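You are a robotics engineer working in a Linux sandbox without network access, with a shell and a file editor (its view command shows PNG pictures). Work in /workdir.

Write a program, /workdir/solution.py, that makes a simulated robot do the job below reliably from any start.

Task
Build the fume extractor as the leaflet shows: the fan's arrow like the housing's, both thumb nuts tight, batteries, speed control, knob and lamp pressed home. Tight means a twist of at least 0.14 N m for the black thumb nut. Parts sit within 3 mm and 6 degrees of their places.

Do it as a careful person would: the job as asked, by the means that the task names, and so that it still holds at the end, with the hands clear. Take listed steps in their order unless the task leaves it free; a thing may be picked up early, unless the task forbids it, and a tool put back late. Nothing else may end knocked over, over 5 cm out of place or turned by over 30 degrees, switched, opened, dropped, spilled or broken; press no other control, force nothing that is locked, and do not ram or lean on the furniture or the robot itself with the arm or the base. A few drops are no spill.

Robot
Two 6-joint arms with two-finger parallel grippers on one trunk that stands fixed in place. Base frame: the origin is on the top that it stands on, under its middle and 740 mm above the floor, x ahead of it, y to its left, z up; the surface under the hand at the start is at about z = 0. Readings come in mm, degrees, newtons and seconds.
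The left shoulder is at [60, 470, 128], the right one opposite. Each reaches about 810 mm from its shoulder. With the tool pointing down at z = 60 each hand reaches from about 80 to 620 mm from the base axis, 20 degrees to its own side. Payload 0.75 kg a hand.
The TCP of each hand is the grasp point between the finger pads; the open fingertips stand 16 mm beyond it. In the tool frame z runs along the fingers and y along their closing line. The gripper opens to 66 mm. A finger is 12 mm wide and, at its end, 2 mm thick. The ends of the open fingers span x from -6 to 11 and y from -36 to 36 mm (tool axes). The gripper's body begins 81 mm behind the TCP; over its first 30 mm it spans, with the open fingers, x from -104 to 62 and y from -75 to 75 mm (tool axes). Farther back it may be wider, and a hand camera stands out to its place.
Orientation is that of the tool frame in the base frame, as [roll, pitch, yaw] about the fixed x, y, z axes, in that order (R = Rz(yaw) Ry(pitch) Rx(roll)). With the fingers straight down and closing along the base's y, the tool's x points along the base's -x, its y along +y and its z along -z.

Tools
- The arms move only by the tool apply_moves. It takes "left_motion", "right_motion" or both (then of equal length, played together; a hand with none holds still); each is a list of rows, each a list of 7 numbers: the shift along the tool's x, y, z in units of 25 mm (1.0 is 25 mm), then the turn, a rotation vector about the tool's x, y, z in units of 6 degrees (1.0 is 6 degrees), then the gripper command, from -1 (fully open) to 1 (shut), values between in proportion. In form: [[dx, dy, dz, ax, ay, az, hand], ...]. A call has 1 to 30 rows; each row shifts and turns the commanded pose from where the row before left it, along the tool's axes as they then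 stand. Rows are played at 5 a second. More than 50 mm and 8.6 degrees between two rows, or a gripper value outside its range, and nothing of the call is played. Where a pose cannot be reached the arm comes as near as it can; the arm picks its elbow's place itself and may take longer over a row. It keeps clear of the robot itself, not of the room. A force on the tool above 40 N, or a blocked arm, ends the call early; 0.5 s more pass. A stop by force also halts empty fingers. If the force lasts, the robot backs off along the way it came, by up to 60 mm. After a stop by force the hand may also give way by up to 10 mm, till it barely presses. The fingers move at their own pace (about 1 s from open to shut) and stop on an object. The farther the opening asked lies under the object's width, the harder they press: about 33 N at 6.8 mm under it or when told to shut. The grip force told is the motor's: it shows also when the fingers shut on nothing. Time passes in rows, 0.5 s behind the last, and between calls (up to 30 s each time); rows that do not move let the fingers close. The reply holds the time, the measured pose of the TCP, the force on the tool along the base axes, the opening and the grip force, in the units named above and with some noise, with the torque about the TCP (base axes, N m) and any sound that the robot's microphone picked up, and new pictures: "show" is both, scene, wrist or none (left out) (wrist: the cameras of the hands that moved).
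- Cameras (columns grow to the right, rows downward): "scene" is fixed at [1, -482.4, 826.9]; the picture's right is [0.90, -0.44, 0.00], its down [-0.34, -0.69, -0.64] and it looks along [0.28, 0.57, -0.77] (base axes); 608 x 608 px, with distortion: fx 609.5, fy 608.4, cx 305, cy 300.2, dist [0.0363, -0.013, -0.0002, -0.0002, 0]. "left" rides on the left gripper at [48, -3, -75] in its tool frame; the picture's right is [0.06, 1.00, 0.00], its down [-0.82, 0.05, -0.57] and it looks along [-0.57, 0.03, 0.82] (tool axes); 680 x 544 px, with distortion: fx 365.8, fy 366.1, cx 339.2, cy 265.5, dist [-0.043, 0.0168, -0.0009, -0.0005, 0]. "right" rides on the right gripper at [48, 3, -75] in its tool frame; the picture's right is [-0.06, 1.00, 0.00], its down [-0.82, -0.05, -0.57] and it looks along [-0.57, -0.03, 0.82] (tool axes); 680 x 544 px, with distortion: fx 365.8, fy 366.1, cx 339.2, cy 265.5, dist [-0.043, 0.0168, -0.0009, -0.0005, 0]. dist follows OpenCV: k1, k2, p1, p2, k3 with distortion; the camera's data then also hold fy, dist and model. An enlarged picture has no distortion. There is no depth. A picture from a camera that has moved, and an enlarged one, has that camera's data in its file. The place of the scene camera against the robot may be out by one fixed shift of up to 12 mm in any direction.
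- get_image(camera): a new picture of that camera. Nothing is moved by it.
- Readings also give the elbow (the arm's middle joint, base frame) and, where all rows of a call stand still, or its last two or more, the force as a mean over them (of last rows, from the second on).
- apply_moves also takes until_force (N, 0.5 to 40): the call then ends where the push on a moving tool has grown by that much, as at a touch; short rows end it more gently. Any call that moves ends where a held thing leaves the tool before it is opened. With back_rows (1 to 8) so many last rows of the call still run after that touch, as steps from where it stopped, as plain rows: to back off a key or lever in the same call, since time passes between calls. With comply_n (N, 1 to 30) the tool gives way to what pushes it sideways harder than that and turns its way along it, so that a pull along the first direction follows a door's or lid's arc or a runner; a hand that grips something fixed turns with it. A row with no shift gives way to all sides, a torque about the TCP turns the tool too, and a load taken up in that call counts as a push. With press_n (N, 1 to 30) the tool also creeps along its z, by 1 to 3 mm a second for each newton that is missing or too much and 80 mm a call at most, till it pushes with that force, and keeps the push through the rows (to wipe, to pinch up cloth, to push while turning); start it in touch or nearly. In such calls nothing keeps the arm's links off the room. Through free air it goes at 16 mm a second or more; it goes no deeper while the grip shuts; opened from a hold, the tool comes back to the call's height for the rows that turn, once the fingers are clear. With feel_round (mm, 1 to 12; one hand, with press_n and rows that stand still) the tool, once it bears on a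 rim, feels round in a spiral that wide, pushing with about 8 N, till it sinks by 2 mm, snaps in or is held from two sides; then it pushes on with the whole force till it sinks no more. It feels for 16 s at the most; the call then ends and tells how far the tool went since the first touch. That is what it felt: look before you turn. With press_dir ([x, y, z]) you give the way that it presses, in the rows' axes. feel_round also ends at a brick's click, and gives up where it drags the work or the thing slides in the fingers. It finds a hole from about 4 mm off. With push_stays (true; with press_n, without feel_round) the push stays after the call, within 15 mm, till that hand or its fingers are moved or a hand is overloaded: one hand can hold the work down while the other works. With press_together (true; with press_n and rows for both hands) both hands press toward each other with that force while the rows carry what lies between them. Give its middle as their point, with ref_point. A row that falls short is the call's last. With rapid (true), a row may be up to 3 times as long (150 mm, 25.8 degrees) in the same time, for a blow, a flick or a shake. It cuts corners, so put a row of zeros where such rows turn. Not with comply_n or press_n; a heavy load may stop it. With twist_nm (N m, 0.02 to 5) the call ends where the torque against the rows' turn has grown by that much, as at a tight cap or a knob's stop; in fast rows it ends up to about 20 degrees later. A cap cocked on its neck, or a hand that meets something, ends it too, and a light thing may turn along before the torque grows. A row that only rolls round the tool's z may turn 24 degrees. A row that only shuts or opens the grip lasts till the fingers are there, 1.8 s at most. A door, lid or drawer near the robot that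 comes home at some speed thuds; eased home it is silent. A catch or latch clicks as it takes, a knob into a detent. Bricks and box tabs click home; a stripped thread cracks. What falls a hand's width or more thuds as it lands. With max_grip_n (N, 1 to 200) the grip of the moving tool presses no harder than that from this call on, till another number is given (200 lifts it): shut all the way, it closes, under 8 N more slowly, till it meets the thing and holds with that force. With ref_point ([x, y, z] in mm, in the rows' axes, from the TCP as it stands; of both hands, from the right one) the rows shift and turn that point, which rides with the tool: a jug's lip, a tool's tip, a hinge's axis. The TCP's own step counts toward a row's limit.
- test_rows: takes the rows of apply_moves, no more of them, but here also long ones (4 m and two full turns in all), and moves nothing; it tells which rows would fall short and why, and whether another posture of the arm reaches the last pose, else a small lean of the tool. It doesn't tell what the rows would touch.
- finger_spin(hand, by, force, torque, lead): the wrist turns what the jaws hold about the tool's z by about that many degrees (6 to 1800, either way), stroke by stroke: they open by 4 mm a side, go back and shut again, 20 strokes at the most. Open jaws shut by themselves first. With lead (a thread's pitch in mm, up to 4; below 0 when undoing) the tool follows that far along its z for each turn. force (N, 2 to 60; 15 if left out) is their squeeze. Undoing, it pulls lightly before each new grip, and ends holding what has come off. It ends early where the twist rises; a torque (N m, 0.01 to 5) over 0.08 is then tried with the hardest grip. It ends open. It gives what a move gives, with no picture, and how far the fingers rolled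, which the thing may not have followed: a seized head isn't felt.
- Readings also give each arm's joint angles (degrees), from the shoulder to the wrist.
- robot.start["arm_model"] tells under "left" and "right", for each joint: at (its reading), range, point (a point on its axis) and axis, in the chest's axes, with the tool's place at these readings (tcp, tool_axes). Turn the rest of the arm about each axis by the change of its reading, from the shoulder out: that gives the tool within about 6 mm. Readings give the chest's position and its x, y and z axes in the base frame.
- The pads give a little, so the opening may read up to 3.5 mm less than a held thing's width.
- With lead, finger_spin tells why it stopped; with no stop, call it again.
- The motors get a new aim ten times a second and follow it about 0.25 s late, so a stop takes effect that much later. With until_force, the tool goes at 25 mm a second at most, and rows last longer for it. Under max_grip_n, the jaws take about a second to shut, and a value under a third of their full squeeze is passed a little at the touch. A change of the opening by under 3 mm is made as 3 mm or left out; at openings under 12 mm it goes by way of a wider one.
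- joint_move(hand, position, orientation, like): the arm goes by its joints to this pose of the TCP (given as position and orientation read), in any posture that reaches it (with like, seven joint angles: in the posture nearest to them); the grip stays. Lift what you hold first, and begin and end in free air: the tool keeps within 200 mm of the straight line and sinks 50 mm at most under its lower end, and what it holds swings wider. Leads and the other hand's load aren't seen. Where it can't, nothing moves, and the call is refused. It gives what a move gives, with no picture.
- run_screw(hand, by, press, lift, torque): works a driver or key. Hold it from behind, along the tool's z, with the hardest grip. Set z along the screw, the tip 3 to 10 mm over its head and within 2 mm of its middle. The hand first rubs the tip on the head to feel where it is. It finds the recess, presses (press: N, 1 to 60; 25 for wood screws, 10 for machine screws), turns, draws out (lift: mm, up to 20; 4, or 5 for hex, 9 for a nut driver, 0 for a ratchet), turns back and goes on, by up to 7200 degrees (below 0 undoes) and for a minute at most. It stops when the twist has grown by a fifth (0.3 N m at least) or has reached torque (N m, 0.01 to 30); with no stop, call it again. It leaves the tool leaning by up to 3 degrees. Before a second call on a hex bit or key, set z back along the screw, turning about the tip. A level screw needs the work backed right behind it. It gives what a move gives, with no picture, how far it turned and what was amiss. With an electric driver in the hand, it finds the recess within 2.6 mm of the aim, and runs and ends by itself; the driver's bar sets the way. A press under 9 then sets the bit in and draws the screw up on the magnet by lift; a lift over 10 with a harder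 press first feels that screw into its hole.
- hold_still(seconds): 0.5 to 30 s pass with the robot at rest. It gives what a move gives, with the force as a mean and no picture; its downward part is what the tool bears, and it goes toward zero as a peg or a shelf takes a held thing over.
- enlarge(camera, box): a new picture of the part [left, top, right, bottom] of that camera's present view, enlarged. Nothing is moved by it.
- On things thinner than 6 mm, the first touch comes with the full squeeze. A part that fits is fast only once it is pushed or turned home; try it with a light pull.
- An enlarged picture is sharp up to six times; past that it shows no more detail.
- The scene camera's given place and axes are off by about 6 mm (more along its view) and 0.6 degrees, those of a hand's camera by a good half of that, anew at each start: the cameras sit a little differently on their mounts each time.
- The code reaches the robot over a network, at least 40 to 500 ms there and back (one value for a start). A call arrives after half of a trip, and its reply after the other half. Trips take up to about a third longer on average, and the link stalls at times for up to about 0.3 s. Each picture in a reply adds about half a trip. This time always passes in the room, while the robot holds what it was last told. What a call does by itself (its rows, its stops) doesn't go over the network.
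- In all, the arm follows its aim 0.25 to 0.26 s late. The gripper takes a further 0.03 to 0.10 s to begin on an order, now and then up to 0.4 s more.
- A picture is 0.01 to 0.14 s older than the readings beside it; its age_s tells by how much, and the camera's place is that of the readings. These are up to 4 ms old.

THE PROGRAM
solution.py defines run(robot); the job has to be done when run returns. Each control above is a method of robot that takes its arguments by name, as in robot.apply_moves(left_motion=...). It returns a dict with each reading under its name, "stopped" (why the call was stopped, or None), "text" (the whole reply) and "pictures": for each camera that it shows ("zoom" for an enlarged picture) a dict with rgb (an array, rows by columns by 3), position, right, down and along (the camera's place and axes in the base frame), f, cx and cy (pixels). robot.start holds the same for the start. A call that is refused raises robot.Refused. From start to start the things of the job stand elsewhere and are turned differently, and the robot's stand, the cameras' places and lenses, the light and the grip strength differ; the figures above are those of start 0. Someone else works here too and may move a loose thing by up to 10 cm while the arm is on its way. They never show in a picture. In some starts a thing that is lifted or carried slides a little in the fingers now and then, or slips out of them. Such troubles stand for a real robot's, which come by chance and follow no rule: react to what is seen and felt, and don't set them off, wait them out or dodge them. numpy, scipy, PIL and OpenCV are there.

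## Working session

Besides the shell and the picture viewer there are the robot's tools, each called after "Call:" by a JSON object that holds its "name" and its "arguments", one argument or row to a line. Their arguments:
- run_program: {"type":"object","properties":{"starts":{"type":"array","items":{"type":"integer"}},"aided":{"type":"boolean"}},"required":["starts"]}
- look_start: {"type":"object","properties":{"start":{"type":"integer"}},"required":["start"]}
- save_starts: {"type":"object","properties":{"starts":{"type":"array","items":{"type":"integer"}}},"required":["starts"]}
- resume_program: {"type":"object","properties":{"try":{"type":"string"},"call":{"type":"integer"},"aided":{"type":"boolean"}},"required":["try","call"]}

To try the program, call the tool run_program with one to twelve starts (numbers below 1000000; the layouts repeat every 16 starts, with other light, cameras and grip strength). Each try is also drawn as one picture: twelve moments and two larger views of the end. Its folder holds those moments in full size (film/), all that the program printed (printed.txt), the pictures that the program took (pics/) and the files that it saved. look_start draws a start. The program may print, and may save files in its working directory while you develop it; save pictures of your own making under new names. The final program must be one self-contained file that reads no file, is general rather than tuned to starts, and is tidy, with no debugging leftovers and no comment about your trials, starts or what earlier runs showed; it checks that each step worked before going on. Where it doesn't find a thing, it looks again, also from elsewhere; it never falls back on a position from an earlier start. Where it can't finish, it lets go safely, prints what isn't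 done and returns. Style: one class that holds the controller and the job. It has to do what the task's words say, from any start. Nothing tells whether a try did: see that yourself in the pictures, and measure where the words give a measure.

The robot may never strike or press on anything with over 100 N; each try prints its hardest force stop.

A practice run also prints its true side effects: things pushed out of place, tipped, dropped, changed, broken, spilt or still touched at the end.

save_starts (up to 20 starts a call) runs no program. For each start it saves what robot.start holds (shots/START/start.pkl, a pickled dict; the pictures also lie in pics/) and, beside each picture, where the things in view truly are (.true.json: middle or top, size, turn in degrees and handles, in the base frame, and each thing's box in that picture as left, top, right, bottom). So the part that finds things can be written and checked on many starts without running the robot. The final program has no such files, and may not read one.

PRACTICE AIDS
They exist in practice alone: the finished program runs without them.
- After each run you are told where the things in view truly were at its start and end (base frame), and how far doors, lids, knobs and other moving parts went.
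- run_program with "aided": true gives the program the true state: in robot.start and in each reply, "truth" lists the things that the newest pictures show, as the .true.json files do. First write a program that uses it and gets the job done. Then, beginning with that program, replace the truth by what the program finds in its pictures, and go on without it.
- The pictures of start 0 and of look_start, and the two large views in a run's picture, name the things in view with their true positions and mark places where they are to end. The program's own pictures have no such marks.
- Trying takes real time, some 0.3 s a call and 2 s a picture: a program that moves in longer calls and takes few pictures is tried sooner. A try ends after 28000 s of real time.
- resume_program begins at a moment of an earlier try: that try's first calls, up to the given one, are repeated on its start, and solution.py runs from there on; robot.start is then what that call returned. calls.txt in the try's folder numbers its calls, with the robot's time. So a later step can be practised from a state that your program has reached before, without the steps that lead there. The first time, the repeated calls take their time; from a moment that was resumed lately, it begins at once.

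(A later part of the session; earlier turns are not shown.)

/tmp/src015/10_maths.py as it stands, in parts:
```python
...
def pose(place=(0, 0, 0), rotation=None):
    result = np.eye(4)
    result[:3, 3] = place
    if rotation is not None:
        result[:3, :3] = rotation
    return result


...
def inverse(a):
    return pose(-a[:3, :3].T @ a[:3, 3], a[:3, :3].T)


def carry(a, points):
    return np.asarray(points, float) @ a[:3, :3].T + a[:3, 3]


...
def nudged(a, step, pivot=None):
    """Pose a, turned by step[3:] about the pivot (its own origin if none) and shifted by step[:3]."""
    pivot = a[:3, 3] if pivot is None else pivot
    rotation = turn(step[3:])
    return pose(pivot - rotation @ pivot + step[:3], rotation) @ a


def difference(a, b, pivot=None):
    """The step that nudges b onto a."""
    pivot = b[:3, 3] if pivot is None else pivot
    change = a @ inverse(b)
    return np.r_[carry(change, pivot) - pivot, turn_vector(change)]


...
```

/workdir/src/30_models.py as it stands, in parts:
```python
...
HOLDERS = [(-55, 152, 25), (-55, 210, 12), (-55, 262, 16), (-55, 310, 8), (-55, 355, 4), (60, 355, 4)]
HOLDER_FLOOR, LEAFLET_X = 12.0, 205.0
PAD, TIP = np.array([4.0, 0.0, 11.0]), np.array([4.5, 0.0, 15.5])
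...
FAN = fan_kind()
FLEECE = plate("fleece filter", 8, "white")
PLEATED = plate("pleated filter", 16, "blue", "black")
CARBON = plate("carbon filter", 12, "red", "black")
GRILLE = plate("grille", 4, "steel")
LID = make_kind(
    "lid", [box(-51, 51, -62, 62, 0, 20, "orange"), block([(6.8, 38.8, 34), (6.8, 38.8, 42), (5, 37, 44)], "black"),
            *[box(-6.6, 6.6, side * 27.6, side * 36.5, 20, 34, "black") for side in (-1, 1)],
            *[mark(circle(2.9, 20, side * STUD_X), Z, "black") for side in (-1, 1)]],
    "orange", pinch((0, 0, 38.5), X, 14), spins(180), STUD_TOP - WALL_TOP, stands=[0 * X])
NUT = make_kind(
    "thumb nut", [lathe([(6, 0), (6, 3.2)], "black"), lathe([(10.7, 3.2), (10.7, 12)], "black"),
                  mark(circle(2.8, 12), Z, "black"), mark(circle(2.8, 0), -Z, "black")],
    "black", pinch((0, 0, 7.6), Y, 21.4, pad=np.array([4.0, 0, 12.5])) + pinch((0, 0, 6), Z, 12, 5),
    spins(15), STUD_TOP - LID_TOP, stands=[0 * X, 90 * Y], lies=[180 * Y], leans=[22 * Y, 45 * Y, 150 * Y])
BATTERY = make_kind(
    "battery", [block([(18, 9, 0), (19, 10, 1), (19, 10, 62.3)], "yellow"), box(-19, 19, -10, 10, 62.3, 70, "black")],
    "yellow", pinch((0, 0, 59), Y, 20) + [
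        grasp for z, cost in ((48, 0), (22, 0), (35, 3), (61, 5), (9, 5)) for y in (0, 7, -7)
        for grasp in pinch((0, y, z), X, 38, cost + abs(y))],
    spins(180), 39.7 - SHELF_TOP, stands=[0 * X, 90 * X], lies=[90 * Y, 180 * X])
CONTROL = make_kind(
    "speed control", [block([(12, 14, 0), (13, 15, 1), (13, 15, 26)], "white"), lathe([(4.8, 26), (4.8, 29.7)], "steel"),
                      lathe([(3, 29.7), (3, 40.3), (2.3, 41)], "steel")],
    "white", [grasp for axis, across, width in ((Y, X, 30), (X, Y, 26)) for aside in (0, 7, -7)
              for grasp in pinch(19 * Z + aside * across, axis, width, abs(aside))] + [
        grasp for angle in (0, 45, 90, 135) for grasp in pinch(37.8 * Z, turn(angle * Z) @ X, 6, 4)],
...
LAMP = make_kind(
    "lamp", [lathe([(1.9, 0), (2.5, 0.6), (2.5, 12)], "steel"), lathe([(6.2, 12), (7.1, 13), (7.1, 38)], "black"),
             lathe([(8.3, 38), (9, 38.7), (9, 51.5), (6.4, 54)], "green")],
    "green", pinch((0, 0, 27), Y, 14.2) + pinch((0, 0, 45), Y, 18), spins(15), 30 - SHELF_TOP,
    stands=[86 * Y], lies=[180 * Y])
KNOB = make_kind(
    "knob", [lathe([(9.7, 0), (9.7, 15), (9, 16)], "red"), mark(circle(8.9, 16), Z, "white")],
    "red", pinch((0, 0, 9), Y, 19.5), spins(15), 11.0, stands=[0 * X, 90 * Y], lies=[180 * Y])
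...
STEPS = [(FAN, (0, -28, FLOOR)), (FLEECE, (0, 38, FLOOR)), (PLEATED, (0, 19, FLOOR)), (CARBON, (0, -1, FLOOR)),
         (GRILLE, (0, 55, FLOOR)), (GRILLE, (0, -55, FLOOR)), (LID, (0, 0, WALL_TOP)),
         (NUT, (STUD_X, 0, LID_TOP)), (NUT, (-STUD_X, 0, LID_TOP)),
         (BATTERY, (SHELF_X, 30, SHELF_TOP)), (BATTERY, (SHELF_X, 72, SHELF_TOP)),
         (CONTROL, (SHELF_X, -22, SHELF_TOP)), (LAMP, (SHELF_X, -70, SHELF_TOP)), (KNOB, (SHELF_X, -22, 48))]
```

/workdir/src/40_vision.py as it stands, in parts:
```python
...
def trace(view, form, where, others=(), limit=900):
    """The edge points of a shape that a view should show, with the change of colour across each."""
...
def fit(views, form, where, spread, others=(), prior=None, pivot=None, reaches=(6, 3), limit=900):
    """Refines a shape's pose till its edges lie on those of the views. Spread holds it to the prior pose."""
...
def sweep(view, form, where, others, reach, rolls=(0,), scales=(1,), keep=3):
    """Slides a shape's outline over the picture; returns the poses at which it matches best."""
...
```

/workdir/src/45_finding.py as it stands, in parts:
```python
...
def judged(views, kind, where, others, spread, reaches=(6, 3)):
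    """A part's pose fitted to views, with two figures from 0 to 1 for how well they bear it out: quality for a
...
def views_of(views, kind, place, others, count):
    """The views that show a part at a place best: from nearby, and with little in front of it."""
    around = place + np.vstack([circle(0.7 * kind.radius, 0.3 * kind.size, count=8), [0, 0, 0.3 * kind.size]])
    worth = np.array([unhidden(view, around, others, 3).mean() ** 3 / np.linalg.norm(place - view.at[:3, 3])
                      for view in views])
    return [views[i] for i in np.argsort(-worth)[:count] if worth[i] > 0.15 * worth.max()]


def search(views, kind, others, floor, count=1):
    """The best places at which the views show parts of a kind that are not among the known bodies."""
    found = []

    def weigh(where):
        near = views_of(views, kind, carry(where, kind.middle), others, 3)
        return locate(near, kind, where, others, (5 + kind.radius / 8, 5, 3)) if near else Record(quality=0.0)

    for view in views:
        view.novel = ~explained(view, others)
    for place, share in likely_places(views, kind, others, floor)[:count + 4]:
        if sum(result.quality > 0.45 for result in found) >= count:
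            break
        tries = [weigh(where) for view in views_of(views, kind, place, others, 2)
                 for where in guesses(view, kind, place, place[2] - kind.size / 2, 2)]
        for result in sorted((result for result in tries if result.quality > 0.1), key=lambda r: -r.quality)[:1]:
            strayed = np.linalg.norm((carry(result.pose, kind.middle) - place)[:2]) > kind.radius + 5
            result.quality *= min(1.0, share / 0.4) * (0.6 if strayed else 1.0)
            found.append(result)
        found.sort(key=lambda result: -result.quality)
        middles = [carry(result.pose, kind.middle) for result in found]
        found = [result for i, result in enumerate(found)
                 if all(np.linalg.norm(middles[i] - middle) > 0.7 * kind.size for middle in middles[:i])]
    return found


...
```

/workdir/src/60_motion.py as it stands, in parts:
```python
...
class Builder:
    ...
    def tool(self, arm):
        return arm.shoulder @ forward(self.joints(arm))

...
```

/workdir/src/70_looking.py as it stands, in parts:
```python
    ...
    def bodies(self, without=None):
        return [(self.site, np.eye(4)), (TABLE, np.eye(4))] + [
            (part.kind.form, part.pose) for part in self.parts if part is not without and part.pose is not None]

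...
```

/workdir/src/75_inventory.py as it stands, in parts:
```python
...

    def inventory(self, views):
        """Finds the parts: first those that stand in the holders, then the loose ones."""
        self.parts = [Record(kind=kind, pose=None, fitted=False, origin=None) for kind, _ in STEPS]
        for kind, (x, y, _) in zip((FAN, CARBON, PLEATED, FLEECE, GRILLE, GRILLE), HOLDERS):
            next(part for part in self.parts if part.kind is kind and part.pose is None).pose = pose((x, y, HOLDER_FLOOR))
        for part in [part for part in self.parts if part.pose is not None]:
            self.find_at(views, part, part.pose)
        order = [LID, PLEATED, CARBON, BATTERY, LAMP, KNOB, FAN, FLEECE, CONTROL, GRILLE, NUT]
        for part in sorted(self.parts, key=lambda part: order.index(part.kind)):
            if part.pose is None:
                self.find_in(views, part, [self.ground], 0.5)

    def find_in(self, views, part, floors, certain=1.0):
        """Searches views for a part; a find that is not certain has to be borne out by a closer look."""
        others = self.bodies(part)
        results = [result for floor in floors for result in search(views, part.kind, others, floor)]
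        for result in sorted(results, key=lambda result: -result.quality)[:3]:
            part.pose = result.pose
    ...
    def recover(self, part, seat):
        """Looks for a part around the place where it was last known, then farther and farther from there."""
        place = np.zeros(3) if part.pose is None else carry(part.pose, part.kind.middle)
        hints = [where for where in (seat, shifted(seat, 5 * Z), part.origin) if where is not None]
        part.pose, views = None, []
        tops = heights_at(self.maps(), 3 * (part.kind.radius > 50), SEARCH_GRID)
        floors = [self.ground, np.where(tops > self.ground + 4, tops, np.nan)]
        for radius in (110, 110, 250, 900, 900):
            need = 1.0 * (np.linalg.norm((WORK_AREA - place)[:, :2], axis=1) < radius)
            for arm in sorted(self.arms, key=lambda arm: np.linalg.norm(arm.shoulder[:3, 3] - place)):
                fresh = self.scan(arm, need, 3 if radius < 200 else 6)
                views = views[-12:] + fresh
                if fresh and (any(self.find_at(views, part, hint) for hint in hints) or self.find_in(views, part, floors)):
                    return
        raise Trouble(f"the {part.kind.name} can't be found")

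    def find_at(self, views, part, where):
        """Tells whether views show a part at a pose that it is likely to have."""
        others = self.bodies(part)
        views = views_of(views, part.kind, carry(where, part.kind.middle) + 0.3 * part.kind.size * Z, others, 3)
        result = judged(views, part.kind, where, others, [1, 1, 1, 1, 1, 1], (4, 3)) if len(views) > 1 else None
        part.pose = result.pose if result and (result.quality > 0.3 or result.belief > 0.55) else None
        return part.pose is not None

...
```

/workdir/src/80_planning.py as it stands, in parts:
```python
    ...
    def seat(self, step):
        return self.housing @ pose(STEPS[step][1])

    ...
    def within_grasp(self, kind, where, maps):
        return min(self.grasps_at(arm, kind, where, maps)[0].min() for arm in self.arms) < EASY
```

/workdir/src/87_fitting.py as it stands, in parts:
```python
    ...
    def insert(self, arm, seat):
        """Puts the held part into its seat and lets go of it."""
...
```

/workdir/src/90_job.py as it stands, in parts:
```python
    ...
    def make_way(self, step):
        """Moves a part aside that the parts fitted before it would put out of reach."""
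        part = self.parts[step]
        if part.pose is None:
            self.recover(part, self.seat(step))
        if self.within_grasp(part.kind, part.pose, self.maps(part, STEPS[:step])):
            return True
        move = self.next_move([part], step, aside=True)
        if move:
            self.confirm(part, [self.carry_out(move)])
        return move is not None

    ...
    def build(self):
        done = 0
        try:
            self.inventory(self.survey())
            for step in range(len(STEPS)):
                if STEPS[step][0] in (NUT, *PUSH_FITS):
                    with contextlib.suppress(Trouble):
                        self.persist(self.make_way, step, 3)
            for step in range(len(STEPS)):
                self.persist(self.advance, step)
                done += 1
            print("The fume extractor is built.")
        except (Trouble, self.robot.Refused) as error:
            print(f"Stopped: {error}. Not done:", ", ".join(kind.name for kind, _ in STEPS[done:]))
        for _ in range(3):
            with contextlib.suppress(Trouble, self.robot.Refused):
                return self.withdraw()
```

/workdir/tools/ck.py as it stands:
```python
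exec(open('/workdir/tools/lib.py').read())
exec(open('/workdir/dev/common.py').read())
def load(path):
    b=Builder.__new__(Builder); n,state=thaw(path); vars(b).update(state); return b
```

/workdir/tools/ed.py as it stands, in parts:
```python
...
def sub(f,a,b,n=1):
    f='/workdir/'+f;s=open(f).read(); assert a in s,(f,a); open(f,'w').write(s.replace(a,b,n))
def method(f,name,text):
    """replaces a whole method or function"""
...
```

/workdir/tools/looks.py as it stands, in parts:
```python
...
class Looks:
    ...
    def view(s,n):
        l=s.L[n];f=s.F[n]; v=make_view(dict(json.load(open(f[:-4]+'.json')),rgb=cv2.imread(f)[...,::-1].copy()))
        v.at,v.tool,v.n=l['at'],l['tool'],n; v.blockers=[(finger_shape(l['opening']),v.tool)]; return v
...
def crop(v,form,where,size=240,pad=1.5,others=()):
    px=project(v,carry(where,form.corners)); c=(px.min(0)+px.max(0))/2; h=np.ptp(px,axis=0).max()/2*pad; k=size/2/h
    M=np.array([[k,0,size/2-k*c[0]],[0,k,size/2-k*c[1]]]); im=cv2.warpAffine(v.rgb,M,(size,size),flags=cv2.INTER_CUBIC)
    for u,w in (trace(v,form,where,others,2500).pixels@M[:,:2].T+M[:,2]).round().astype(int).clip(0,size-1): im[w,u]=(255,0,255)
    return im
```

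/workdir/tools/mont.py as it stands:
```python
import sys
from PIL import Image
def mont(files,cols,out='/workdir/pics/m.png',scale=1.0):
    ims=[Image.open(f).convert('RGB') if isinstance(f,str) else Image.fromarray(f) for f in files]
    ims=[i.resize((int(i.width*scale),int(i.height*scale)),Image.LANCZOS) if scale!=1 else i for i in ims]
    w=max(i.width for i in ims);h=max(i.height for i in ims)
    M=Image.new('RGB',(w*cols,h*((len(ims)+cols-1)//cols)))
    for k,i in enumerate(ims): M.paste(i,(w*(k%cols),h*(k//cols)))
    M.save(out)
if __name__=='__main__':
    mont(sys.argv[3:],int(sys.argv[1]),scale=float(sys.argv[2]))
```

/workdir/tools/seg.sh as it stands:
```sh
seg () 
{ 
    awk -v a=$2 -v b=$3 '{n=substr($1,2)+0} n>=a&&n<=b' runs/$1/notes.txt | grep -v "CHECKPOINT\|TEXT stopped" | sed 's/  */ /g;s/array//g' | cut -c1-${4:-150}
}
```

```bash
cd /workdir && export OMP_NUM_THREADS=1 OPENBLAS_NUM_THREADS=1; ls runs/018_start16/ck*|head -3; cat > /tmp/o.py <<'E'
exec(open('/workdir/tools/ck.py').read())
b=load('runs/018_start16/ck61.pkl');views=b.recent
for v in views: v.masks=None
p=b.parts[5];where=pose((60,355,12));others=b.bodies(p)
vs=views_of(views,GRILLE,carry(where,GRILLE.middle)+.3*GRILLE.size*Z,others,3);ims=[]
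for v in vs:
    r=judged([v],GRILLE,where,others,[1]*6,(4,3));print(v.at[:3,3],r.score,r.quality,r.belief)
    im=v.rgb.copy()
    for u,w in trace(v,GRILLE.form,where,others).pixels.round().astype(int): im[w,u]=(255,0,255)
    ims.append(im)
r=judged(vs,GRILLE,where,others,[1]*6,(4,3));print(len(vs),r.score,r.quality,r.belief)
cv2.imwrite('pics/m.png',np.hstack(ims)[...,::-1])
E
python3 /tmp/o.py
```

```text
runs/018_start16/ck120.pkl
runs/018_start16/ck146.pkl
runs/018_start16/ck169.pkl
[-155.49  349.5   315.89] 0.8299773196772467 0.42002206714118046 0.8299773196772467
1 0.8299773196772467 0.42002206714118046 0.8299773196772467
```

```bash
cd /workdir && cat > /tmp/e.py <<'E'
import sys;sys.path.insert(0,'/workdir/tools')
from ed import *
f='src/75_inventory.py'
method(f,'inventory','''    def inventory(self, views):
        """Finds the parts: first those that stand in the holders, then the loose ones, then by new looks the rest."""
        self.parts = [Record(kind=kind, pose=None, fitted=False, origin=None) for kind, _ in STEPS]
        for kind, (x, y, _) in zip((FAN, CARBON, PLEATED, FLEECE, GRILLE, GRILLE), HOLDERS):
            part = next(part for part in self.parts if part.kind is kind and part.pose is None)
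            part.pose = part.origin = pose((x, y, HOLDER_FLOOR))
        for part in [part for part in self.parts if part.pose is not None]:
            self.find_at(views, part, part.pose)
        order = [LID, PLEATED, CARBON, BATTERY, LAMP, KNOB, FAN, FLEECE, CONTROL, GRILLE, NUT]
        for part in sorted(self.parts, key=lambda part: order.index(part.kind)):
            if part.pose is None:
                self.find_in(views, part, [self.ground], 0.5)
        for step, part in enumerate(self.parts):
            if part.pose is None:
                with contextlib.suppress(Trouble):
                    self.recover(part, self.seat(step))
''')
sub(f,'''        place = np.zeros(3) if part.pose is None else carry(part.pose, part.kind.middle)
''','''        last = next(where for where in (part.pose, part.origin, seat) if where is not None)
        place = carry(last, part.kind.middle)
''')
sub('src/90_job.py','''        if part.pose is None:
            self.recover(part, self.seat(step))
        if self.within_grasp(''','''        if part.pose is None or self.within_grasp(''')
sub('src/45_finding.py','''            strayed = np.linalg.norm((carry(result.pose, kind.middle) - place)[:2]) > kind.radius + 5
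            result.quality *= min(1.0, share / 0.4) * (0.6 if strayed else 1.0)
''','''            middle = carry(result.pose, kind.middle)
            strayed = np.linalg.norm((middle - place)[:2]) > kind.radius + 5
            result.quality *= min(1.0, share / 0.4) * (0.6 if strayed else 1.0) * (middle[0] < LEAFLET_X)
''')
E
python3 /tmp/e.py; . tools/seg.sh; seg 018_start21 585 632 150 | grep -v " look "
```

```text
[585 1414s] load 0.89 change [-0.31 0.05 0.33 0.2 0.1 0.27] total [-0.31 0.05 0.33 0.2 0.1 0.27] w 28.7
[586 1416s] settle from [-0.18 0.45 -0.08 0.18 0. -0.01] to [-0.18 0.45 -0.08 0.18 0. -0.01]
[587 1418s] push 1.5 miss [-0.14 0.27 1.29 0.17 -0.01 -0.03] F [-2.6 -3.6 6.2]
[589 1420s] opening 46 45.8 moved [ 0. 0.1 0. -0. 0. 0. ]
[591 1424s] lies (([ -45.3, -154.7, 21. ]), ([-0.87, 0.5 , -0. ]))
[591 1424s] PLAN speed control right w 6 tilt 53 -> 38 seat cost 33
[594 1434s] part speed control [ -45.73 -154.2 20.6 ] axis [-0.87 0.49 -0.01]
[596 1437s] part speed control [ -44.8 -154.34 20.53] axis [-0.87 0.5 -0.01]
[597 1439s] settle from [-0.98 0.59 0.8 0.15 0.27 0.16] to [-0.8 0.15 -0.29 -0.06 0.17 0.13]
[598 1441s] settle from [-0.44 -0.05 0.65 0.04 0.22 0.16] to [-0.44 -0.05 0.65 0.04 0.22 0.16]
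[599 1442s] opening 0 4.5 moved [-0.01 -1.31 -2.66 -0.55 -0.18 -0.06]
[604 1458s] load 0.62 change [-5.15 -0.05 2.64 0.03 -5.07 0.01] total [-5.15 -0.05 2.64 0.03 -5.07 0.01] w 4.5
[606 1462s] load 0.69 change [-1. -0. 1.18 0.03 -0. -0.12] total [-6.15 -0.04 3.82 0.05 -5.08 -0.12] w 4.5
[610 1466s] settle from [-0.95 0.22 -1.62 -0.08 0.01 0.32] to [-0.21 -0.01 0.22 0.07 0.02 0.18]
[611 1469s] push 2.0 miss [ 0.28 -0.06 -1.2 0.14 -0.22 -0. ] F [0.3 3.1 5.5]
[612 1470s] push 4.0 miss [-0.23 0.51 2.22 0.16 -0.21 0.1 ] F [-3.5 -6.2 9.3]
[616 1477s] opening 12.5 12.6 moved [0.22 0.4 0.4 0.15 0.01 0.14]
[625 1498s] TROUBLE in gauge Lost('the speed control is not in its seat') ['gauge']
[625 1498s] BACK OFF
[625 1498s] RECOVER speed control (([-85.2, -20.2, 36.2]), ([-0., 0., 1.]))
[632 1519s] EXAMINE speed control False (([-74.5, -18.2, 28.5]), ([0., 0., 1.]))
```

```bash
cd /workdir && ls runs/018_start21/looks | awk -F. '$1>=590&&$1<=730' | tr '\n' ' '; cat tools/pic.py; python3 - <<'E'
import cv2,numpy as np
r='runs/018_start21/looks/'
ims=[cv2.resize(cv2.imread(r+f'{n}.jpg')[150:420,190:490],None,fx=1.6,fy=1.6,interpolation=cv2.INTER_CUBIC) for n in (596,604,606)]
cv2.imwrite('pics/m.png',np.hstack(ims))
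E
. tools/seg.sh; seg 018_start21 632 760 150 | grep -v " look " | head -40
```

```text
591.jpg 594.jpg 596.jpg 604.jpg 606.jpg 632.jpg 636.jpg 644.jpg 648.jpg 665.jpg 670.jpg 675.jpg 692.jpg 697.jpg 701.jpg 718.jpg 722.jpg 724.jpg """pic.py RUN cols scale n n n : raw pictures of the looks at or before the call numbers"""
import sys,glob,os,re
sys.path.insert(0,'/workdir/tools')
from mont import mont
def files(run):
    d='/workdir/runs/'+run
    pics=sorted([f for f in glob.glob(d+'/pics/*.png') if not os.path.basename(f).startswith('000')],key=lambda f:int(os.path.basename(f).split('_')[0]))
    ns=[int(m[1]) for l in open(d+'/notes.txt') for m in [re.match(r'\[(\d+) \d+s\] look',l)] if m]
    return dict(zip(ns,pics))
if __name__=='__main__':
    run=sys.argv[1];out=[]
    for a in sys.argv[4:]:
        if 'start' in a: run=a;continue
        F=files(run); n=max(k for k in F if k<=int(a.strip('o')))
        out.append(f'/workdir/runs/{run}/looks/{n}.jpg' if 'o' in a else F[n])
    mont(out,int(sys.argv[2]),scale=float(sys.argv[3]))
[632 1519s] EXAMINE speed control False (([-74.5, -18.2, 28.5]), ([0., 0., 1.]))
[636 1529s] EXAMINE speed control False (([-90.1, -21.2, 34.7]), ([-0.99, -0.05, -0.09]))
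[644 1554s] EXAMINE speed control False (([-87.6, -21.5, 33.4]), ([-0.92, 0.01, -0.4 ]))
[648 1564s] EXAMINE speed control False (([-74.9, -23.7, 28.5]), ([-0., -0., 1.]))
[665 1612s] EXAMINE speed control False (([218.6, 172.3, 15. ]), ([1. , 0.04, 0. ]))
[670 1625s] EXAMINE speed control False (([-85.4, -24.5, 28.5]), ([ 0., -0., 1.]))
[675 1641s] EXAMINE speed control False (([213.6, -93.1, 15. ]), ([0.8, 0.6, 0. ]))
[692 1698s] EXAMINE speed control False (([203.7, 82.2, 13. ]), ([-0.38, -0.93, 0. ]))
[697 1712s] EXAMINE speed control False (([-85.1, -17.5, 28.5]), ([-0., -0., 1.]))
[701 1724s] EXAMINE speed control False (([-85.2, -21.1, 28.5]), ([ 0., -0., 1.]))
[718 1777s] EXAMINE speed control True (([-83.6, -22.3, 42. ]), ([-0.43, 0.01, 0.91]))
[718 1777s] FOUND speed control (([-83.6, -22.3, 42. ]), ([-0.43, 0.01, 0.91]))
[718 1777s] PLAN speed control left w 6 tilt 7 -> 18 seat cost 19
[722 1795s] part speed control [-83.31 -22.22 43.33] axis [-0.41 0.01 0.91]
[724 1799s] part speed control [-82.93 -22.31 43.06] axis [-0.41 0. 0.91]
[725 1800s] settle from [ 3.17 0.37 -0.12 -0.14 -0.18 0.3 ] to [ 0.71 0.26 -0.41 0.06 0.23 0.13]
[726 1802s] settle from [ 0.14 -0.13 -0.84 0.05 0.33 0.13] to [ 0.14 -0.13 -0.84 0.05 0.33 0.13]
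[727 1804s] opening 0 4.5 moved [-0.09 0.3 -1.41 0. -0.2 -0.2 ]
[731 1816s] load 0.93 change [-0.07 0.04 -1.52 -0.52 0.53 -1.49] total [-0.07 0.04 -1.52 -0.52 0.53 -1.49] w 4.5
[733 1819s] load 0.94 change [-0.02 -0.03 0.03 -0.12 0.03 -0.14] total [-0.09 0. -1.49 -0.64 0.56 -1.63] w 4.5
[735 1822s] settle from [-0.83 -0.27 -2.49 0.13 0.13 0.08] to [-0.18 0.14 0.07 0.12 0.24 0.06]
[736 1825s] push 2.0 miss [ 0.24 -1.02 5.79 -0.07 -0.48 -0.2 ] F [-0.5 0.5 11.3]
[738 1827s] load 0.94 change [ 0.02 -0.01 -0.01 0.08 0.63 -0.17] total [-0.09 -0. -1.5 -0.57 1.19 -1.8 ] w 4.5
[743 1833s] settle from [-1.13 0.51 -0.87 -0.07 0.78 0.35] to [-0.29 -0.19 -0.07 -0. -0.02 -0.12]
[744 1835s] push 2.0 miss [ 0.29 -1.2 5.91 -0.37 -0.23 -0.06] F [-1.7 4.7 9.2]
[746 1837s] load 0.94 change [ 0.01 -0. -0.02 -0.22 0.21 -0.15] total [-0.09 -0.01 -1.52 -0.79 1.4 -1.95] w 4.5
[749 1841s] settle from [-0.65 0.66 0.21 0.32 0.37 0.16] to [-0.46 0.15 0.41 0.12 0.06 0.18]
[750 1844s] push 2.0 miss [ 1. -1.26 6.28 -0.35 -0.35 0.21] F [-2.7 6.5 9.6]
[752 1846s] load 0.94 change [ 0.03 -0. -0.05 -0.09 0.46 0.16] total [-0.08 -0.02 -1.57 -0.89 1.85 -1.79] w 4.5
[756 1850s] settle from [-0.53 0.38 -0.72 0.4 0.56 -0.06] to [-0.12 -0.3 -0.45 -0.07 0.04 0.16]
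[757 1853s] push 2.0 miss [-0.42 -1.76 5.85 -0.45 -0.37 -0.19] F [-2.1 -3.7 14.2]
[759 1855s] load 0.95 change [ 0. -0.01 0. -0.16 0.26 -0.43] total [-0.08 -0.03 -1.57 -1.05 2.11 -2.22] w 4.5
```

View /workdir/pics/m.png

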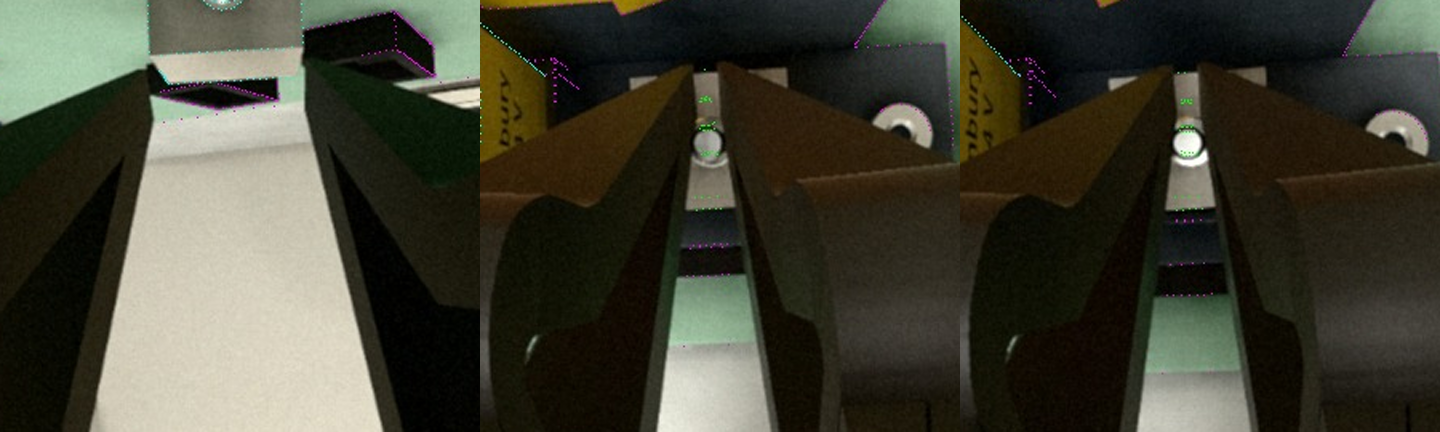

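```bash
cd /workdir && cat tools/looks.py; sed -n 80,225p src/40_vision.py; ls /tmp/*.py tools
```

```text
exec(open('/workdir/tools/lib.py').read())
from pic import files
class Looks:
    def __init__(s,run): s.run=run; s.L={l['n']:l for l in pickle.load(open(f'/workdir/runs/{run}/looks.pkl','rb'))}; s.F=files(run)
    def view(s,n):
        l=s.L[n];f=s.F[n]; v=make_view(dict(json.load(open(f[:-4]+'.json')),rgb=cv2.imread(f)[...,::-1].copy()))
        v.at,v.tool,v.n=l['at'],l['tool'],n; v.blockers=[(finger_shape(l['opening']),v.tool)]; return v
    def bodies(s,n,without=None): return [(site_shape(s.L[n].get('housing',np.eye(4))),np.eye(4)),FIXED[1]]+[(k.form,p) for i,((k,_),p) in enumerate(zip(STEPS,s.L[n]['poses'])) if p is not None and i!=without]
def overlay(v,bodies,box=None,scale=1):
    im=cv2.resize(v.rgb,None,fx=scale,fy=scale,interpolation=cv2.INTER_CUBIC)
    for form,where,c in bodies:
        for u,w in ((trace(v,form,where,[(f,w) for f,w,_ in bodies if f is not form],2500).pixels+.5)*scale-.5).round().astype(int): im[w,u]=c
    return im
def crop(v,form,where,size=240,pad=1.5,others=()):
    px=project(v,carry(where,form.corners)); c=(px.min(0)+px.max(0))/2; h=np.ptp(px,axis=0).max()/2*pad; k=size/2/h
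    M=np.array([[k,0,size/2-k*c[0]],[0,k,size/2-k*c[1]]]); im=cv2.warpAffine(v.rgb,M,(size,size),flags=cv2.INTER_CUBIC)
    for u,w in (trace(v,form,where,others,2500).pixels@M[:,:2].T+M[:,2]).round().astype(int).clip(0,size-1): im[w,u]=(255,0,255)
    return im
    known = differ & (tones >= 0).all(0)
    change = np.where(known[:, None], TONE_RGB[tones[1]] - TONE_RGB[tones[0]], 0)
    strength = np.linalg.norm(change, axis=1)
    weights = form.weights[chosen] * np.minimum(length, 1) * np.where(differ, 1.0, 0.6)
    return Record(index=chosen[seen], local=form.points[chosen][seen], normals=normals[seen], pixels=pixels[seen],
                  change=(unit(change) * (strength > 70)[:, None])[seen], weights=weights[seen],
                  plain=(~differ)[seen], tones=tones.T[seen], own=own.T[seen])


def edge_profiles(view, edges, reach):
    """How strongly the picture shows the expected edge at half-pixel steps across each edge point."""
    steps = np.arange(-reach - 0.5, reach + 0.75, 0.5)
    line = edges.pixels[:, None] + steps[None, :, None] * edges.normals[:, None]
    aside = edges.normals[:, None, ::-1] * [1, -1]
    colours = (colours_at(view, line) + colours_at(view, line + aside) + colours_at(view, line - aside)) / 3
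    slope = (colours[:, 2:] - colours[:, :-2]) * (90 / (colours[:, 1:-1].mean(-1, keepdims=True) + 40)) ** 0.25
    signed = np.einsum("nsc,nc->ns", slope, edges.change)
    size = np.linalg.norm(slope, axis=-1)
    return steps[1:-1], np.where(edges.change.any(1)[:, None], np.where(signed > 0.3 * size, size, 0), size)


def edge_peaks(steps, profiles):
    """The local maxima of the profiles: their places to a fraction of a pixel, and their heights."""
    left, middle, right = profiles[:, :-2], profiles[:, 1:-1], profiles[:, 2:]
    peak = (middle >= left) & (middle > right) & (middle > 2.5)
    places = steps[1:-1] + 0.25 * (left - right) / np.minimum(left - 2 * middle + right, -1e-6) * peak
    return places, np.where(peak, middle, 0)


def edge_jacobian(view, points, normals, pivot):
    """How far a nudge about the pivot moves each point across its edge, in pixels."""
    local = (points - view.at[:3, 3]) @ view.at[:3, :3]
    across = normals * view.focal / local[:, 2:]
    push = np.c_[across, -(across * local[:, :2]).sum(1) / local[:, 2]] @ view.at[:3, :3].T
    return np.c_[push, np.cross(points - pivot, push) * RAD]


def fit(views, form, where, spread, others=(), prior=None, pivot=None, reaches=(6, 3), limit=900):
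    """Refines a shape's pose till its edges lie on those of the views. Spread holds it to the prior pose."""
    prior = where if prior is None else prior
    pivot = carry(where, (form.low + form.high) / 2) if pivot is None else pivot
    spread = np.asarray(spread, float)
    hold = np.diag(spread ** -2) if spread.ndim == 1 else spread
    result = Record(pose=where, score=0.0, count=0.0, information=np.zeros((6, 6)), pivot=pivot, matches=[])
    for reach in reaches:
        traces = []
        for view in views:
            edges = trace(view, form, where, others, limit)
            if len(edges.index):
                traces.append((view, edges, *edge_peaks(*edge_profiles(view, edges, reach + 1))))
        if not traces:
            return result
        for width in np.geomspace(0.6 * reach, max(0.2 * reach, 0.6), 5):
            information, pull, hits, count, matches = np.zeros((6, 6)), np.zeros(6), 0.0, 0.0, []
            for view, edges, places, heights in traces:
                points = carry(where, edges.local)
                now = ((project(view, points) - edges.pixels) * edges.normals).sum(1)
                off = places - now[:, None]
                value = heights / (heights + 12) * np.exp(-0.5 * (off / (1.5 * width)) ** 2)
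                rows, best = np.arange(len(now)), value.argmax(1)
                miss, height = off[rows, best], heights[rows, best]
                sure = height / (height + np.where(edges.plain, 3, 8))
                weight = edges.weights * sure / (1 + (miss / width) ** 2) ** 2
                jacobian = edge_jacobian(view, points, edges.normals, pivot)
                information += jacobian.T @ (jacobian * weight[:, None])
                pull += jacobian.T @ (weight * miss)
                hits += edges.weights @ (np.minimum(1, 1.5 * sure) * np.exp(-0.5 * miss ** 2))
                count += edges.weights.sum()
                matches.append(Record(view=view, edges=edges, miss=miss, weight=weight, now=now))
            step = np.linalg.solve(information + hold, pull - hold @ difference(where, prior, pivot))
            where = nudged(where, step, pivot)
        result = Record(pose=where, score=hits / count, count=count, information=information, pivot=pivot,
                        matches=matches)
    return result


def slope_maps(view):
    """For eight directions, how clearly an edge across that direction passes near each pixel."""
    if view.slopes is None:
        dx, dy = (cv2.Sobel(view.smooth, cv2.CV_32F, *order, scale=0.125) for order in ((1, 0), (0, 1)))
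        xx, xy, yy = (cv2.GaussianBlur((a * b).sum(-1), (0, 0), 0.8) for a, b in ((dx, dx), (dx, dy), (dy, dy)))
        size = np.sqrt(xx + yy)
        clear = np.clip(size / (size + 6) - 0.2, 0, None) / (xx + yy + 1e-3)
        view.slopes = np.stack([
            cv2.GaussianBlur(cv2.dilate(clear * np.maximum((xx - yy) * np.cos(a) + 2 * xy * np.sin(a), 0)
                                        .astype(np.float32), np.ones((3, 3))), (0, 0), 1.0)
            for a in np.arange(8) * np.pi / 4]).astype(np.float16)
    return view.slopes.astype(np.float32)


def directions(normals):
    return np.round(np.arctan2(normals[:, 1], normals[:, 0]) * 8 / np.pi).astype(int) % 8


def slid(maps, layers, pixels, weights, reach):
    """For every shift within reach, the weighted sum that some pixels collect from maps padded by that reach."""
    total = np.zeros((2 * reach + 1, 2 * reach + 1), np.float32)
    pixels = np.round(pixels).astype(int).clip(0, np.array(maps.shape[:0:-1]) - 2 * reach - 1)
    for layer, (u, v), weight in zip(layers.tolist(), pixels.tolist(), weights.tolist()):
        total += weight * maps[layer, v:v + 2 * reach + 1, u:u + 2 * reach + 1]
    return total


def sweep(view, form, where, others, reach, rolls=(0,), scales=(1,), keep=3):
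    """Slides a shape's outline over the picture; returns the poses at which it matches best."""
    edges = trace(view, form, where, others, 300)
    if len(edges.index) < 8:
        return []
    maps = np.pad(slope_maps(view), ((0, 0), (reach, reach), (reach, reach)), constant_values=0.15)
    middle = edges.pixels.mean(0)
    found = []
    for roll, scale in itertools.product(rolls, scales):
        spin = turn([0, 0, roll])[:2, :2]
        total = slid(maps, directions(edges.normals @ spin.T), (edges.pixels - middle) @ spin.T * scale + middle,
                     edges.weights, reach)
        for v, u in np.argwhere(total == ndimage.maximum_filter(total, 9)):
            found.append((total[v, u], roll, scale, np.array([u, v]) - reach))
    found.sort(key=lambda item: -item[0])
    eye, poses, taken = view.at[:3, 3], [], []
    ray = unit(rays_through(view, middle))
    distance = np.linalg.norm(carry(where, edges.local).mean(0) - eye)
    for _, roll, scale, shift in found:
        if all(np.abs(shift - other).max() > 4 for other in taken):
            taken.append(shift)
            rotation = swing(ray, unit(rays_through(view, middle + shift))) @ turn(ray * roll)
            poses.append(pose(eye - rotation @ eye, rotation) @ shifted(where, ray * distance * (1 / scale - 1)))
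            if len(poses) == keep:
                break
    return poses


def seek_site(view, site, others, pivot):
    """Fits the site to a view whose camera may be well off its pose."""
    def best_of(starts):
        return max((fit([view], site, start, [10, 10, 10, 2, 2, 2], others, pivot=pivot, reaches=(8, 5, 3), limit=500)
                    for start in starts), key=lambda result: result.score)

    best = best_of([np.eye(4), *sweep(view, site, np.eye(4), others, 70, (-5, -2.5, 0, 2.5, 5), (0.96, 1, 1.04))])
    for tilt in (2.0, 4.0, 2.0):
        if best.score < 0.68 and best.matches:
            focus = carry(best.pose, np.median(best.matches[0].edges.local, axis=0))
            best = best_of([best.pose] + [nudged(best.pose, np.r_[0, 0, 0, tilt * spin[:3, 0]], focus)
                                          for spin in spins(60)])
    return best


/tmp/a.py
/tmp/b.py
/tmp/c.py
/tmp/d1.py
/tmp/e.py
/tmp/f.py
/tmp/k.py
/tmp/k2.py
/tmp/k3.py
/tmp/lagscan.py
/tmp/n.py
/tmp/np.py
/tmp/o.py
/tmp/p1.py
/tmp/q.py
/tmp/q2.py
/tmp/t.py

tools:
aims.py
ba.py
ba0.py
ba2.py
base.py
build.py
ck.py
dry.py
ed.py
expl.py
findtest.py
kcal.py
kin.py
lib.py
loadtest.py
looks.py
meas.py
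mont.py
pic.py
plantest.py
pm.py
replay.py
rnd.py
rsum.sh
seg.sh
stiff.py
sumry.py
truth.py
```

```bash
cd /workdir && cat tools/loadtest.py; cat > /tmp/o.py <<'E'
exec(open('/workdir/tools/looks.py').read())
L=Looks('018_start21');ims=[]
for n in (604,606):
    v=L.view(n);i,h=L.L[n]['held'];others=L.bodies(n)
    if n==604: h0=h
    ex=v.tool@h0;form=CONTROL.form;axes=np.kron(np.eye(2),v.tool[:3,:3])
    hold = axes @ np.diag(np.array([3, 0.7, 3, 1, 4, 1.5]) ** -2) @ axes.T + np.diag([1.0, 1, 0, 0, 0, 0]);pivot=carry(v.tool,PAD)
    r=fit([v],form,ex,hold,others,pivot=pivot,reaches=(8,4,3),limit=400)
    print(r.score,r.count,difference(inverse(v.tool)@r.pose,h0,PAD))
    ims+=[crop(v,form,ex,400,1.3,others),crop(v,form,r.pose,400,1.3,others)]
    for slide,twist in itertools.product((-3,0,3,6,9),(0,-10,10)):
        r=fit([v],form,nudged(ex,np.r_[-slide*Z,twist*v.tool[:3,1]],pivot),hold,others,ex,pivot,(10,5,3),400)
        if n==604: print(slide,twist,round(r.score,2),round(r.count),difference(inverse(v.tool)@r.pose,h0,PAD))
cv2.imwrite('pics/m.png',np.hstack(ims)[...,::-1])
E
python3 /tmp/o.py
```

```text
exec(open('/workdir/tools/looks.py').read())
def held_fit(view, form, expected, others):
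    axes = np.kron(np.eye(2), view.tool[:3, :3])
    hold = axes @ np.diag(np.array([3, 0.7, 3, 1, 4, 1.5]) ** -2) @ axes.T + np.diag([1.0, 1, 0, 0, 0, 0])
    pivot = carry(view.tool, PAD)
    def worth(result):
        slid = difference(result.pose, expected, pivot)
        return np.sqrt(result.count) * (result.score - 0.3) * np.exp(-np.linalg.norm(slid / [30, 30, 30, 14, 14, 14]))
    best = fit([view], form, expected, hold, others, pivot=pivot, reaches=(8, 4, 3), limit=400)
    if best.score < 0.72:
        starts = [nudged(expected, np.r_[-slide * Z, twist * view.tool[:3, 1]], pivot) for slide, twist in itertools.product((-3, 0, 3, 6, 9), (0, -10, 10))]
        starts += sweep(view, form, expected, others, 30, (-3, 0, 3), (0.94, 1, 1.06), 4)
        for start in starts:
            other = fit([view], form, start, hold, others, expected, pivot, (10, 5, 3), 400)
            best = max(best, other, key=worth)
    return best
if __name__=='__main__':
  for run in sys.argv[1:]:
    L=Looks(run); N=sorted(L.L); S=[]; t0=time.time()
    old={int(l.split()[0][1:]):l for l in open(f'/workdir/runs/{run}/notes.txt') if ' load ' in l}
    for n in N:
        l=L.L[n]
        if n not in old: continue
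        i,h=l['held']; v=L.view(n); kind=STEPS[i][0]
        r=held_fit(v,kind.form,v.tool@h,L.bodies(n,i)); new=difference(inverse(v.tool)@r.pose,h,PAD)
        o=np.array(old[n].split('change')[1].split('total')[0].strip(' []').split(),float); S.append(r.score)
        if np.abs(new-o).max()>1.5 or np.abs(new).max()>3 or r.score<.6: print(run[4:],n,kind.name[:6],'old',old[n].split()[3],o.round(1),'new',round(r.score,2),round(r.count),new.round(1))
    print(run,np.mean(S).round(3),round(time.time()-t0),'s')
0.196135736184842 42.349117317957166 [ 1.3   0.1  -0.87 -0.07 -0.15  0.05]
-3 0 0.21 43 [ 1.15  0.18 -0.38 -0.08  0.72  0.01]
-3 -10 0.35 31 [ 1.62  0.06 -2.   -0.03 -9.18 -0.13]
-3 10 0.19 39 [ 1.02  0.07 -0.   -0.07  2.74 -0.02]
0 0 0.22 43 [ 1.15  0.17 -0.39 -0.12  0.72  0.05]
0 -10 0.35 31 [ 1.67  0.08 -2.09 -0.05 -9.15 -0.13]
0 10 0.17 43 [ 1.09  0.05 -0.1  -0.05  3.97 -0.01]
3 0 0.15 41 [-0.33  0.02  0.03 -0.05  4.24  0.12]
3 -10 0.48 20 [-2.33 -0.02  0.46  0.02 -6.47 -0.05]
3 10 0.14 41 [ 0.45 -0.15 -0.11 -0.01  6.72 -0.06]
6 0 0.17 40 [-0.47  0.02  0.18 -0.04  4.53  0.12]
6 -10 0.49 20 [-2.37 -0.01  0.24 -0.02 -6.23 -0.1 ]
6 10 0.15 40 [ 0.09  0.18 -0.05 -0.24  3.86  0.18]
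9 0 0.21 29 [-2.02  0.1   0.6  -0.01 -2.77 -0.16]
9 -10 0.5 20 [-2.66  0.1   0.47 -0.05 -6.09 -0.13]
9 10 0.12 39 [-0.78 -0.    0.49  0.02  3.73 -0.  ]
0.21836384031703743 43.50395187336888 [ 1.08  0.04 -0.45 -0.04  0.54  0.01]
```

View /workdir/pics/m.png

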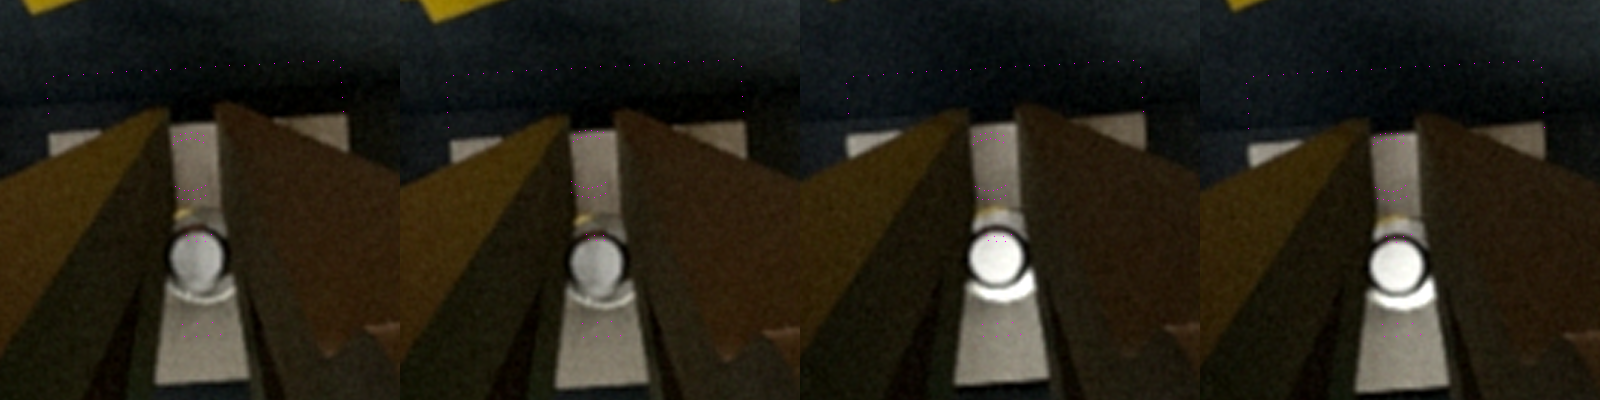

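```bash
cd /workdir && cat > /tmp/o.py <<'E'
exec(open('/workdir/tools/looks.py').read())
L=Looks('018_start21');ims=[]
for n in (604,):
    v=L.view(n);i,h=L.L[n]['held'];others=L.bodies(n)
    if n==604: h0=h
    print(h0, carry(inverse(h0),PAD))
    ex=v.tool@h0;form=CONTROL.form;axes=np.kron(np.eye(2),v.tool[:3,:3])
    hold = axes @ np.diag(np.array([3, 0.7, 3, 1, 4, 1.5]) ** -2) @ axes.T + np.diag([1.0, 1, 0, 0, 0, 0]);pivot=carry(v.tool,PAD)
    hold2 = axes @ np.diag(np.array([3, 0.7, 3, 1, 4, 1.5]) ** -2) @ axes.T
    for twist in range(-40,41,8):
      for H in (hold,hold2):
        st=nudged(ex,np.r_[0,0,0,twist*v.tool[:3,1]],pivot)
        r=max([fit([v],form,s,H,others,st,pivot,(10,5,3),400) for s in [st]+sweep(v,form,st,others,16,(0,),(1,),2)],key=lambda r:r.score*r.count**.5)
        print(twist,round(r.score,2),round(r.count),difference(inverse(v.tool)@r.pose,h0,PAD))
        if twist in(-32,-24,-16,-8) and H is hold2: ims.append(crop(v,form,r.pose,400,1.3,others))
cv2.imwrite('pics/m.png',np.hstack(ims)[...,::-1])
E
python3 /tmp/o.py; grep -h -A9 "PLAN speed control .* w 6" runs/01[78]*/notes.txt | grep "PLAN\|opening 0" | cut -c1-120 | head -40;
```

```text
[[  0.79   0.     0.61 -18.81]
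 [ -0.    -1.     0.     0.  ]
 [  0.61  -0.    -0.79  41.58]
 [  0.     0.     0.     1.  ]] [-0.66  0.   38.14]
-40 0.64 18 [ -0.53   0.01   0.82   0.   -36.78   0.08]
-40 0.65 18 [ -0.73   0.02   0.96  -0.03 -36.68   0.04]
-32 0.67 20 [  1.52  -0.22  -1.95  -0.02 -35.78   0.02]
-32 0.58 20 [  0.61   0.04  -1.24  -0.01 -35.45  -0.05]
-24 0.64 19 [  1.07   0.03  -1.     0.01 -24.56   0.04]
-24 0.54 22 [ -0.58  -0.14  -0.42   0.03 -22.94   0.03]
-16 0.72 20 [ -2.88   0.09  -0.23  -0.05 -20.02  -0.03]
-16 0.75 21 [ -2.2    0.05  -1.5   -0.03 -19.36  -0.12]
-8 0.35 31 [ 1.22  0.15 -1.02 -0.12 -9.68 -0.1 ]
-8 0.49 22 [-1.9  -0.17 -4.87 -0.03 -7.17 -0.  ]
0 0.6 19 [-5.62  0.    3.13  0.05 -4.95 -0.06]
0 0.54 13 [-4.44 -0.1  -3.11 -0.03 -0.67 -0.02]
8 0.39 20 [-5.11 -0.11  1.02 -0.01 -4.39  0.  ]
8 0.4 22 [-3.76 -0.28 -4.07 -0.07 -1.4   0.02]
16 0.24 43 [-0.83  0.09 -0.41 -0.1  15.66 -0.02]
16 0.25 43 [-0.05 -0.11 -3.02 -0.   17.23  0.03]
24 0.33 47 [ 3.    0.03 -1.35 -0.07 30.33  0.25]
24 0.34 46 [ 2.17  0.03  0.77 -0.03 30.88  0.1 ]
32 0.35 49 [ 2.82  0.03 -1.12 -0.01 32.66  0.01]
32 0.33 49 [ 2.19 -0.05  0.42  0.04 33.05  0.  ]
40 0.3 45 [-1.88  0.16  1.43 -0.05 41.48 -0.17]
40 0.28 49 [ 0.07  0.08  0.31  0.08 39.84 -0.3 ]
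[565 1457s] PLAN speed control right w 6 tilt 56 -> 34 seat cost 37
[574 1480s]   opening 0 8.0 moved [ 0.11 -0.81 -0.23 -0.15 -0.03  0.05]
[586 1510s] PLAN speed control right w 6 tilt 56 -> 34 seat cost 41
[594 1529s]   opening 0 8.0 moved [-0.55  0.24 -0.46 -0.04 -0.1   0.21]
[606 1559s] PLAN speed control right w 6 tilt 60 -> 30 seat cost 47
[612 1574s]   opening 0 8.0 moved [-0.02 -0.24 -0.64 -0.18 -0.03  0.14]
[647 1398s] PLAN speed control right w 6 tilt 56 -> 34 seat cost 34
[656 1412s]   opening 0 4.5 moved [ 0.1   0.11  0.49  0.05 -0.03 -0.02]
[635 1492s] PLAN speed control right w 6 tilt 4 -> 4 seat cost 16
[641 1503s]   opening 0 4.4 moved [-0.15 -1.31 -0.84 -0.5   0.06  0.01]
[705 1654s] PLAN speed control right w 6 tilt 3 -> 18 seat cost 21
[713 1676s]   opening 0 4.4 moved [-0.21 -0.22 -0.63 -0.11 -0.09 -0.02]
[722 1660s] PLAN speed control right w 6 tilt 52 -> 37 seat cost 33
[733 1679s]   opening 0 8.1 moved [ 0.29 -1.13 -1.4  -0.36  0.04 -0.09]
[669 1436s] PLAN speed control left w 6 tilt 4 -> 4 seat cost 16
[677 1454s]   opening 0 4.7 moved [-0.78 -0.35 -0.16 -0.17  0.26 -0.48]
[661 1446s] PLAN speed control right w 6 tilt 45 -> 45 seat cost 36
[669 1468s]   opening 0 4.3 moved [-0.73  0.39  0.1   0.24  0.01  0.11]
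[591 1424s] PLAN speed control right w 6 tilt 53 -> 38 seat cost 33
[599 1442s]   opening 0 4.5 moved [-0.01 -1.31 -2.66 -0.55 -0.18 -0.06]
[718 1777s] PLAN speed control left w 6 tilt 7 -> 18 seat cost 19
[727 1804s]   opening 0 4.5 moved [-0.09  0.3  -1.41  0.   -0.2  -0.2 ]
```

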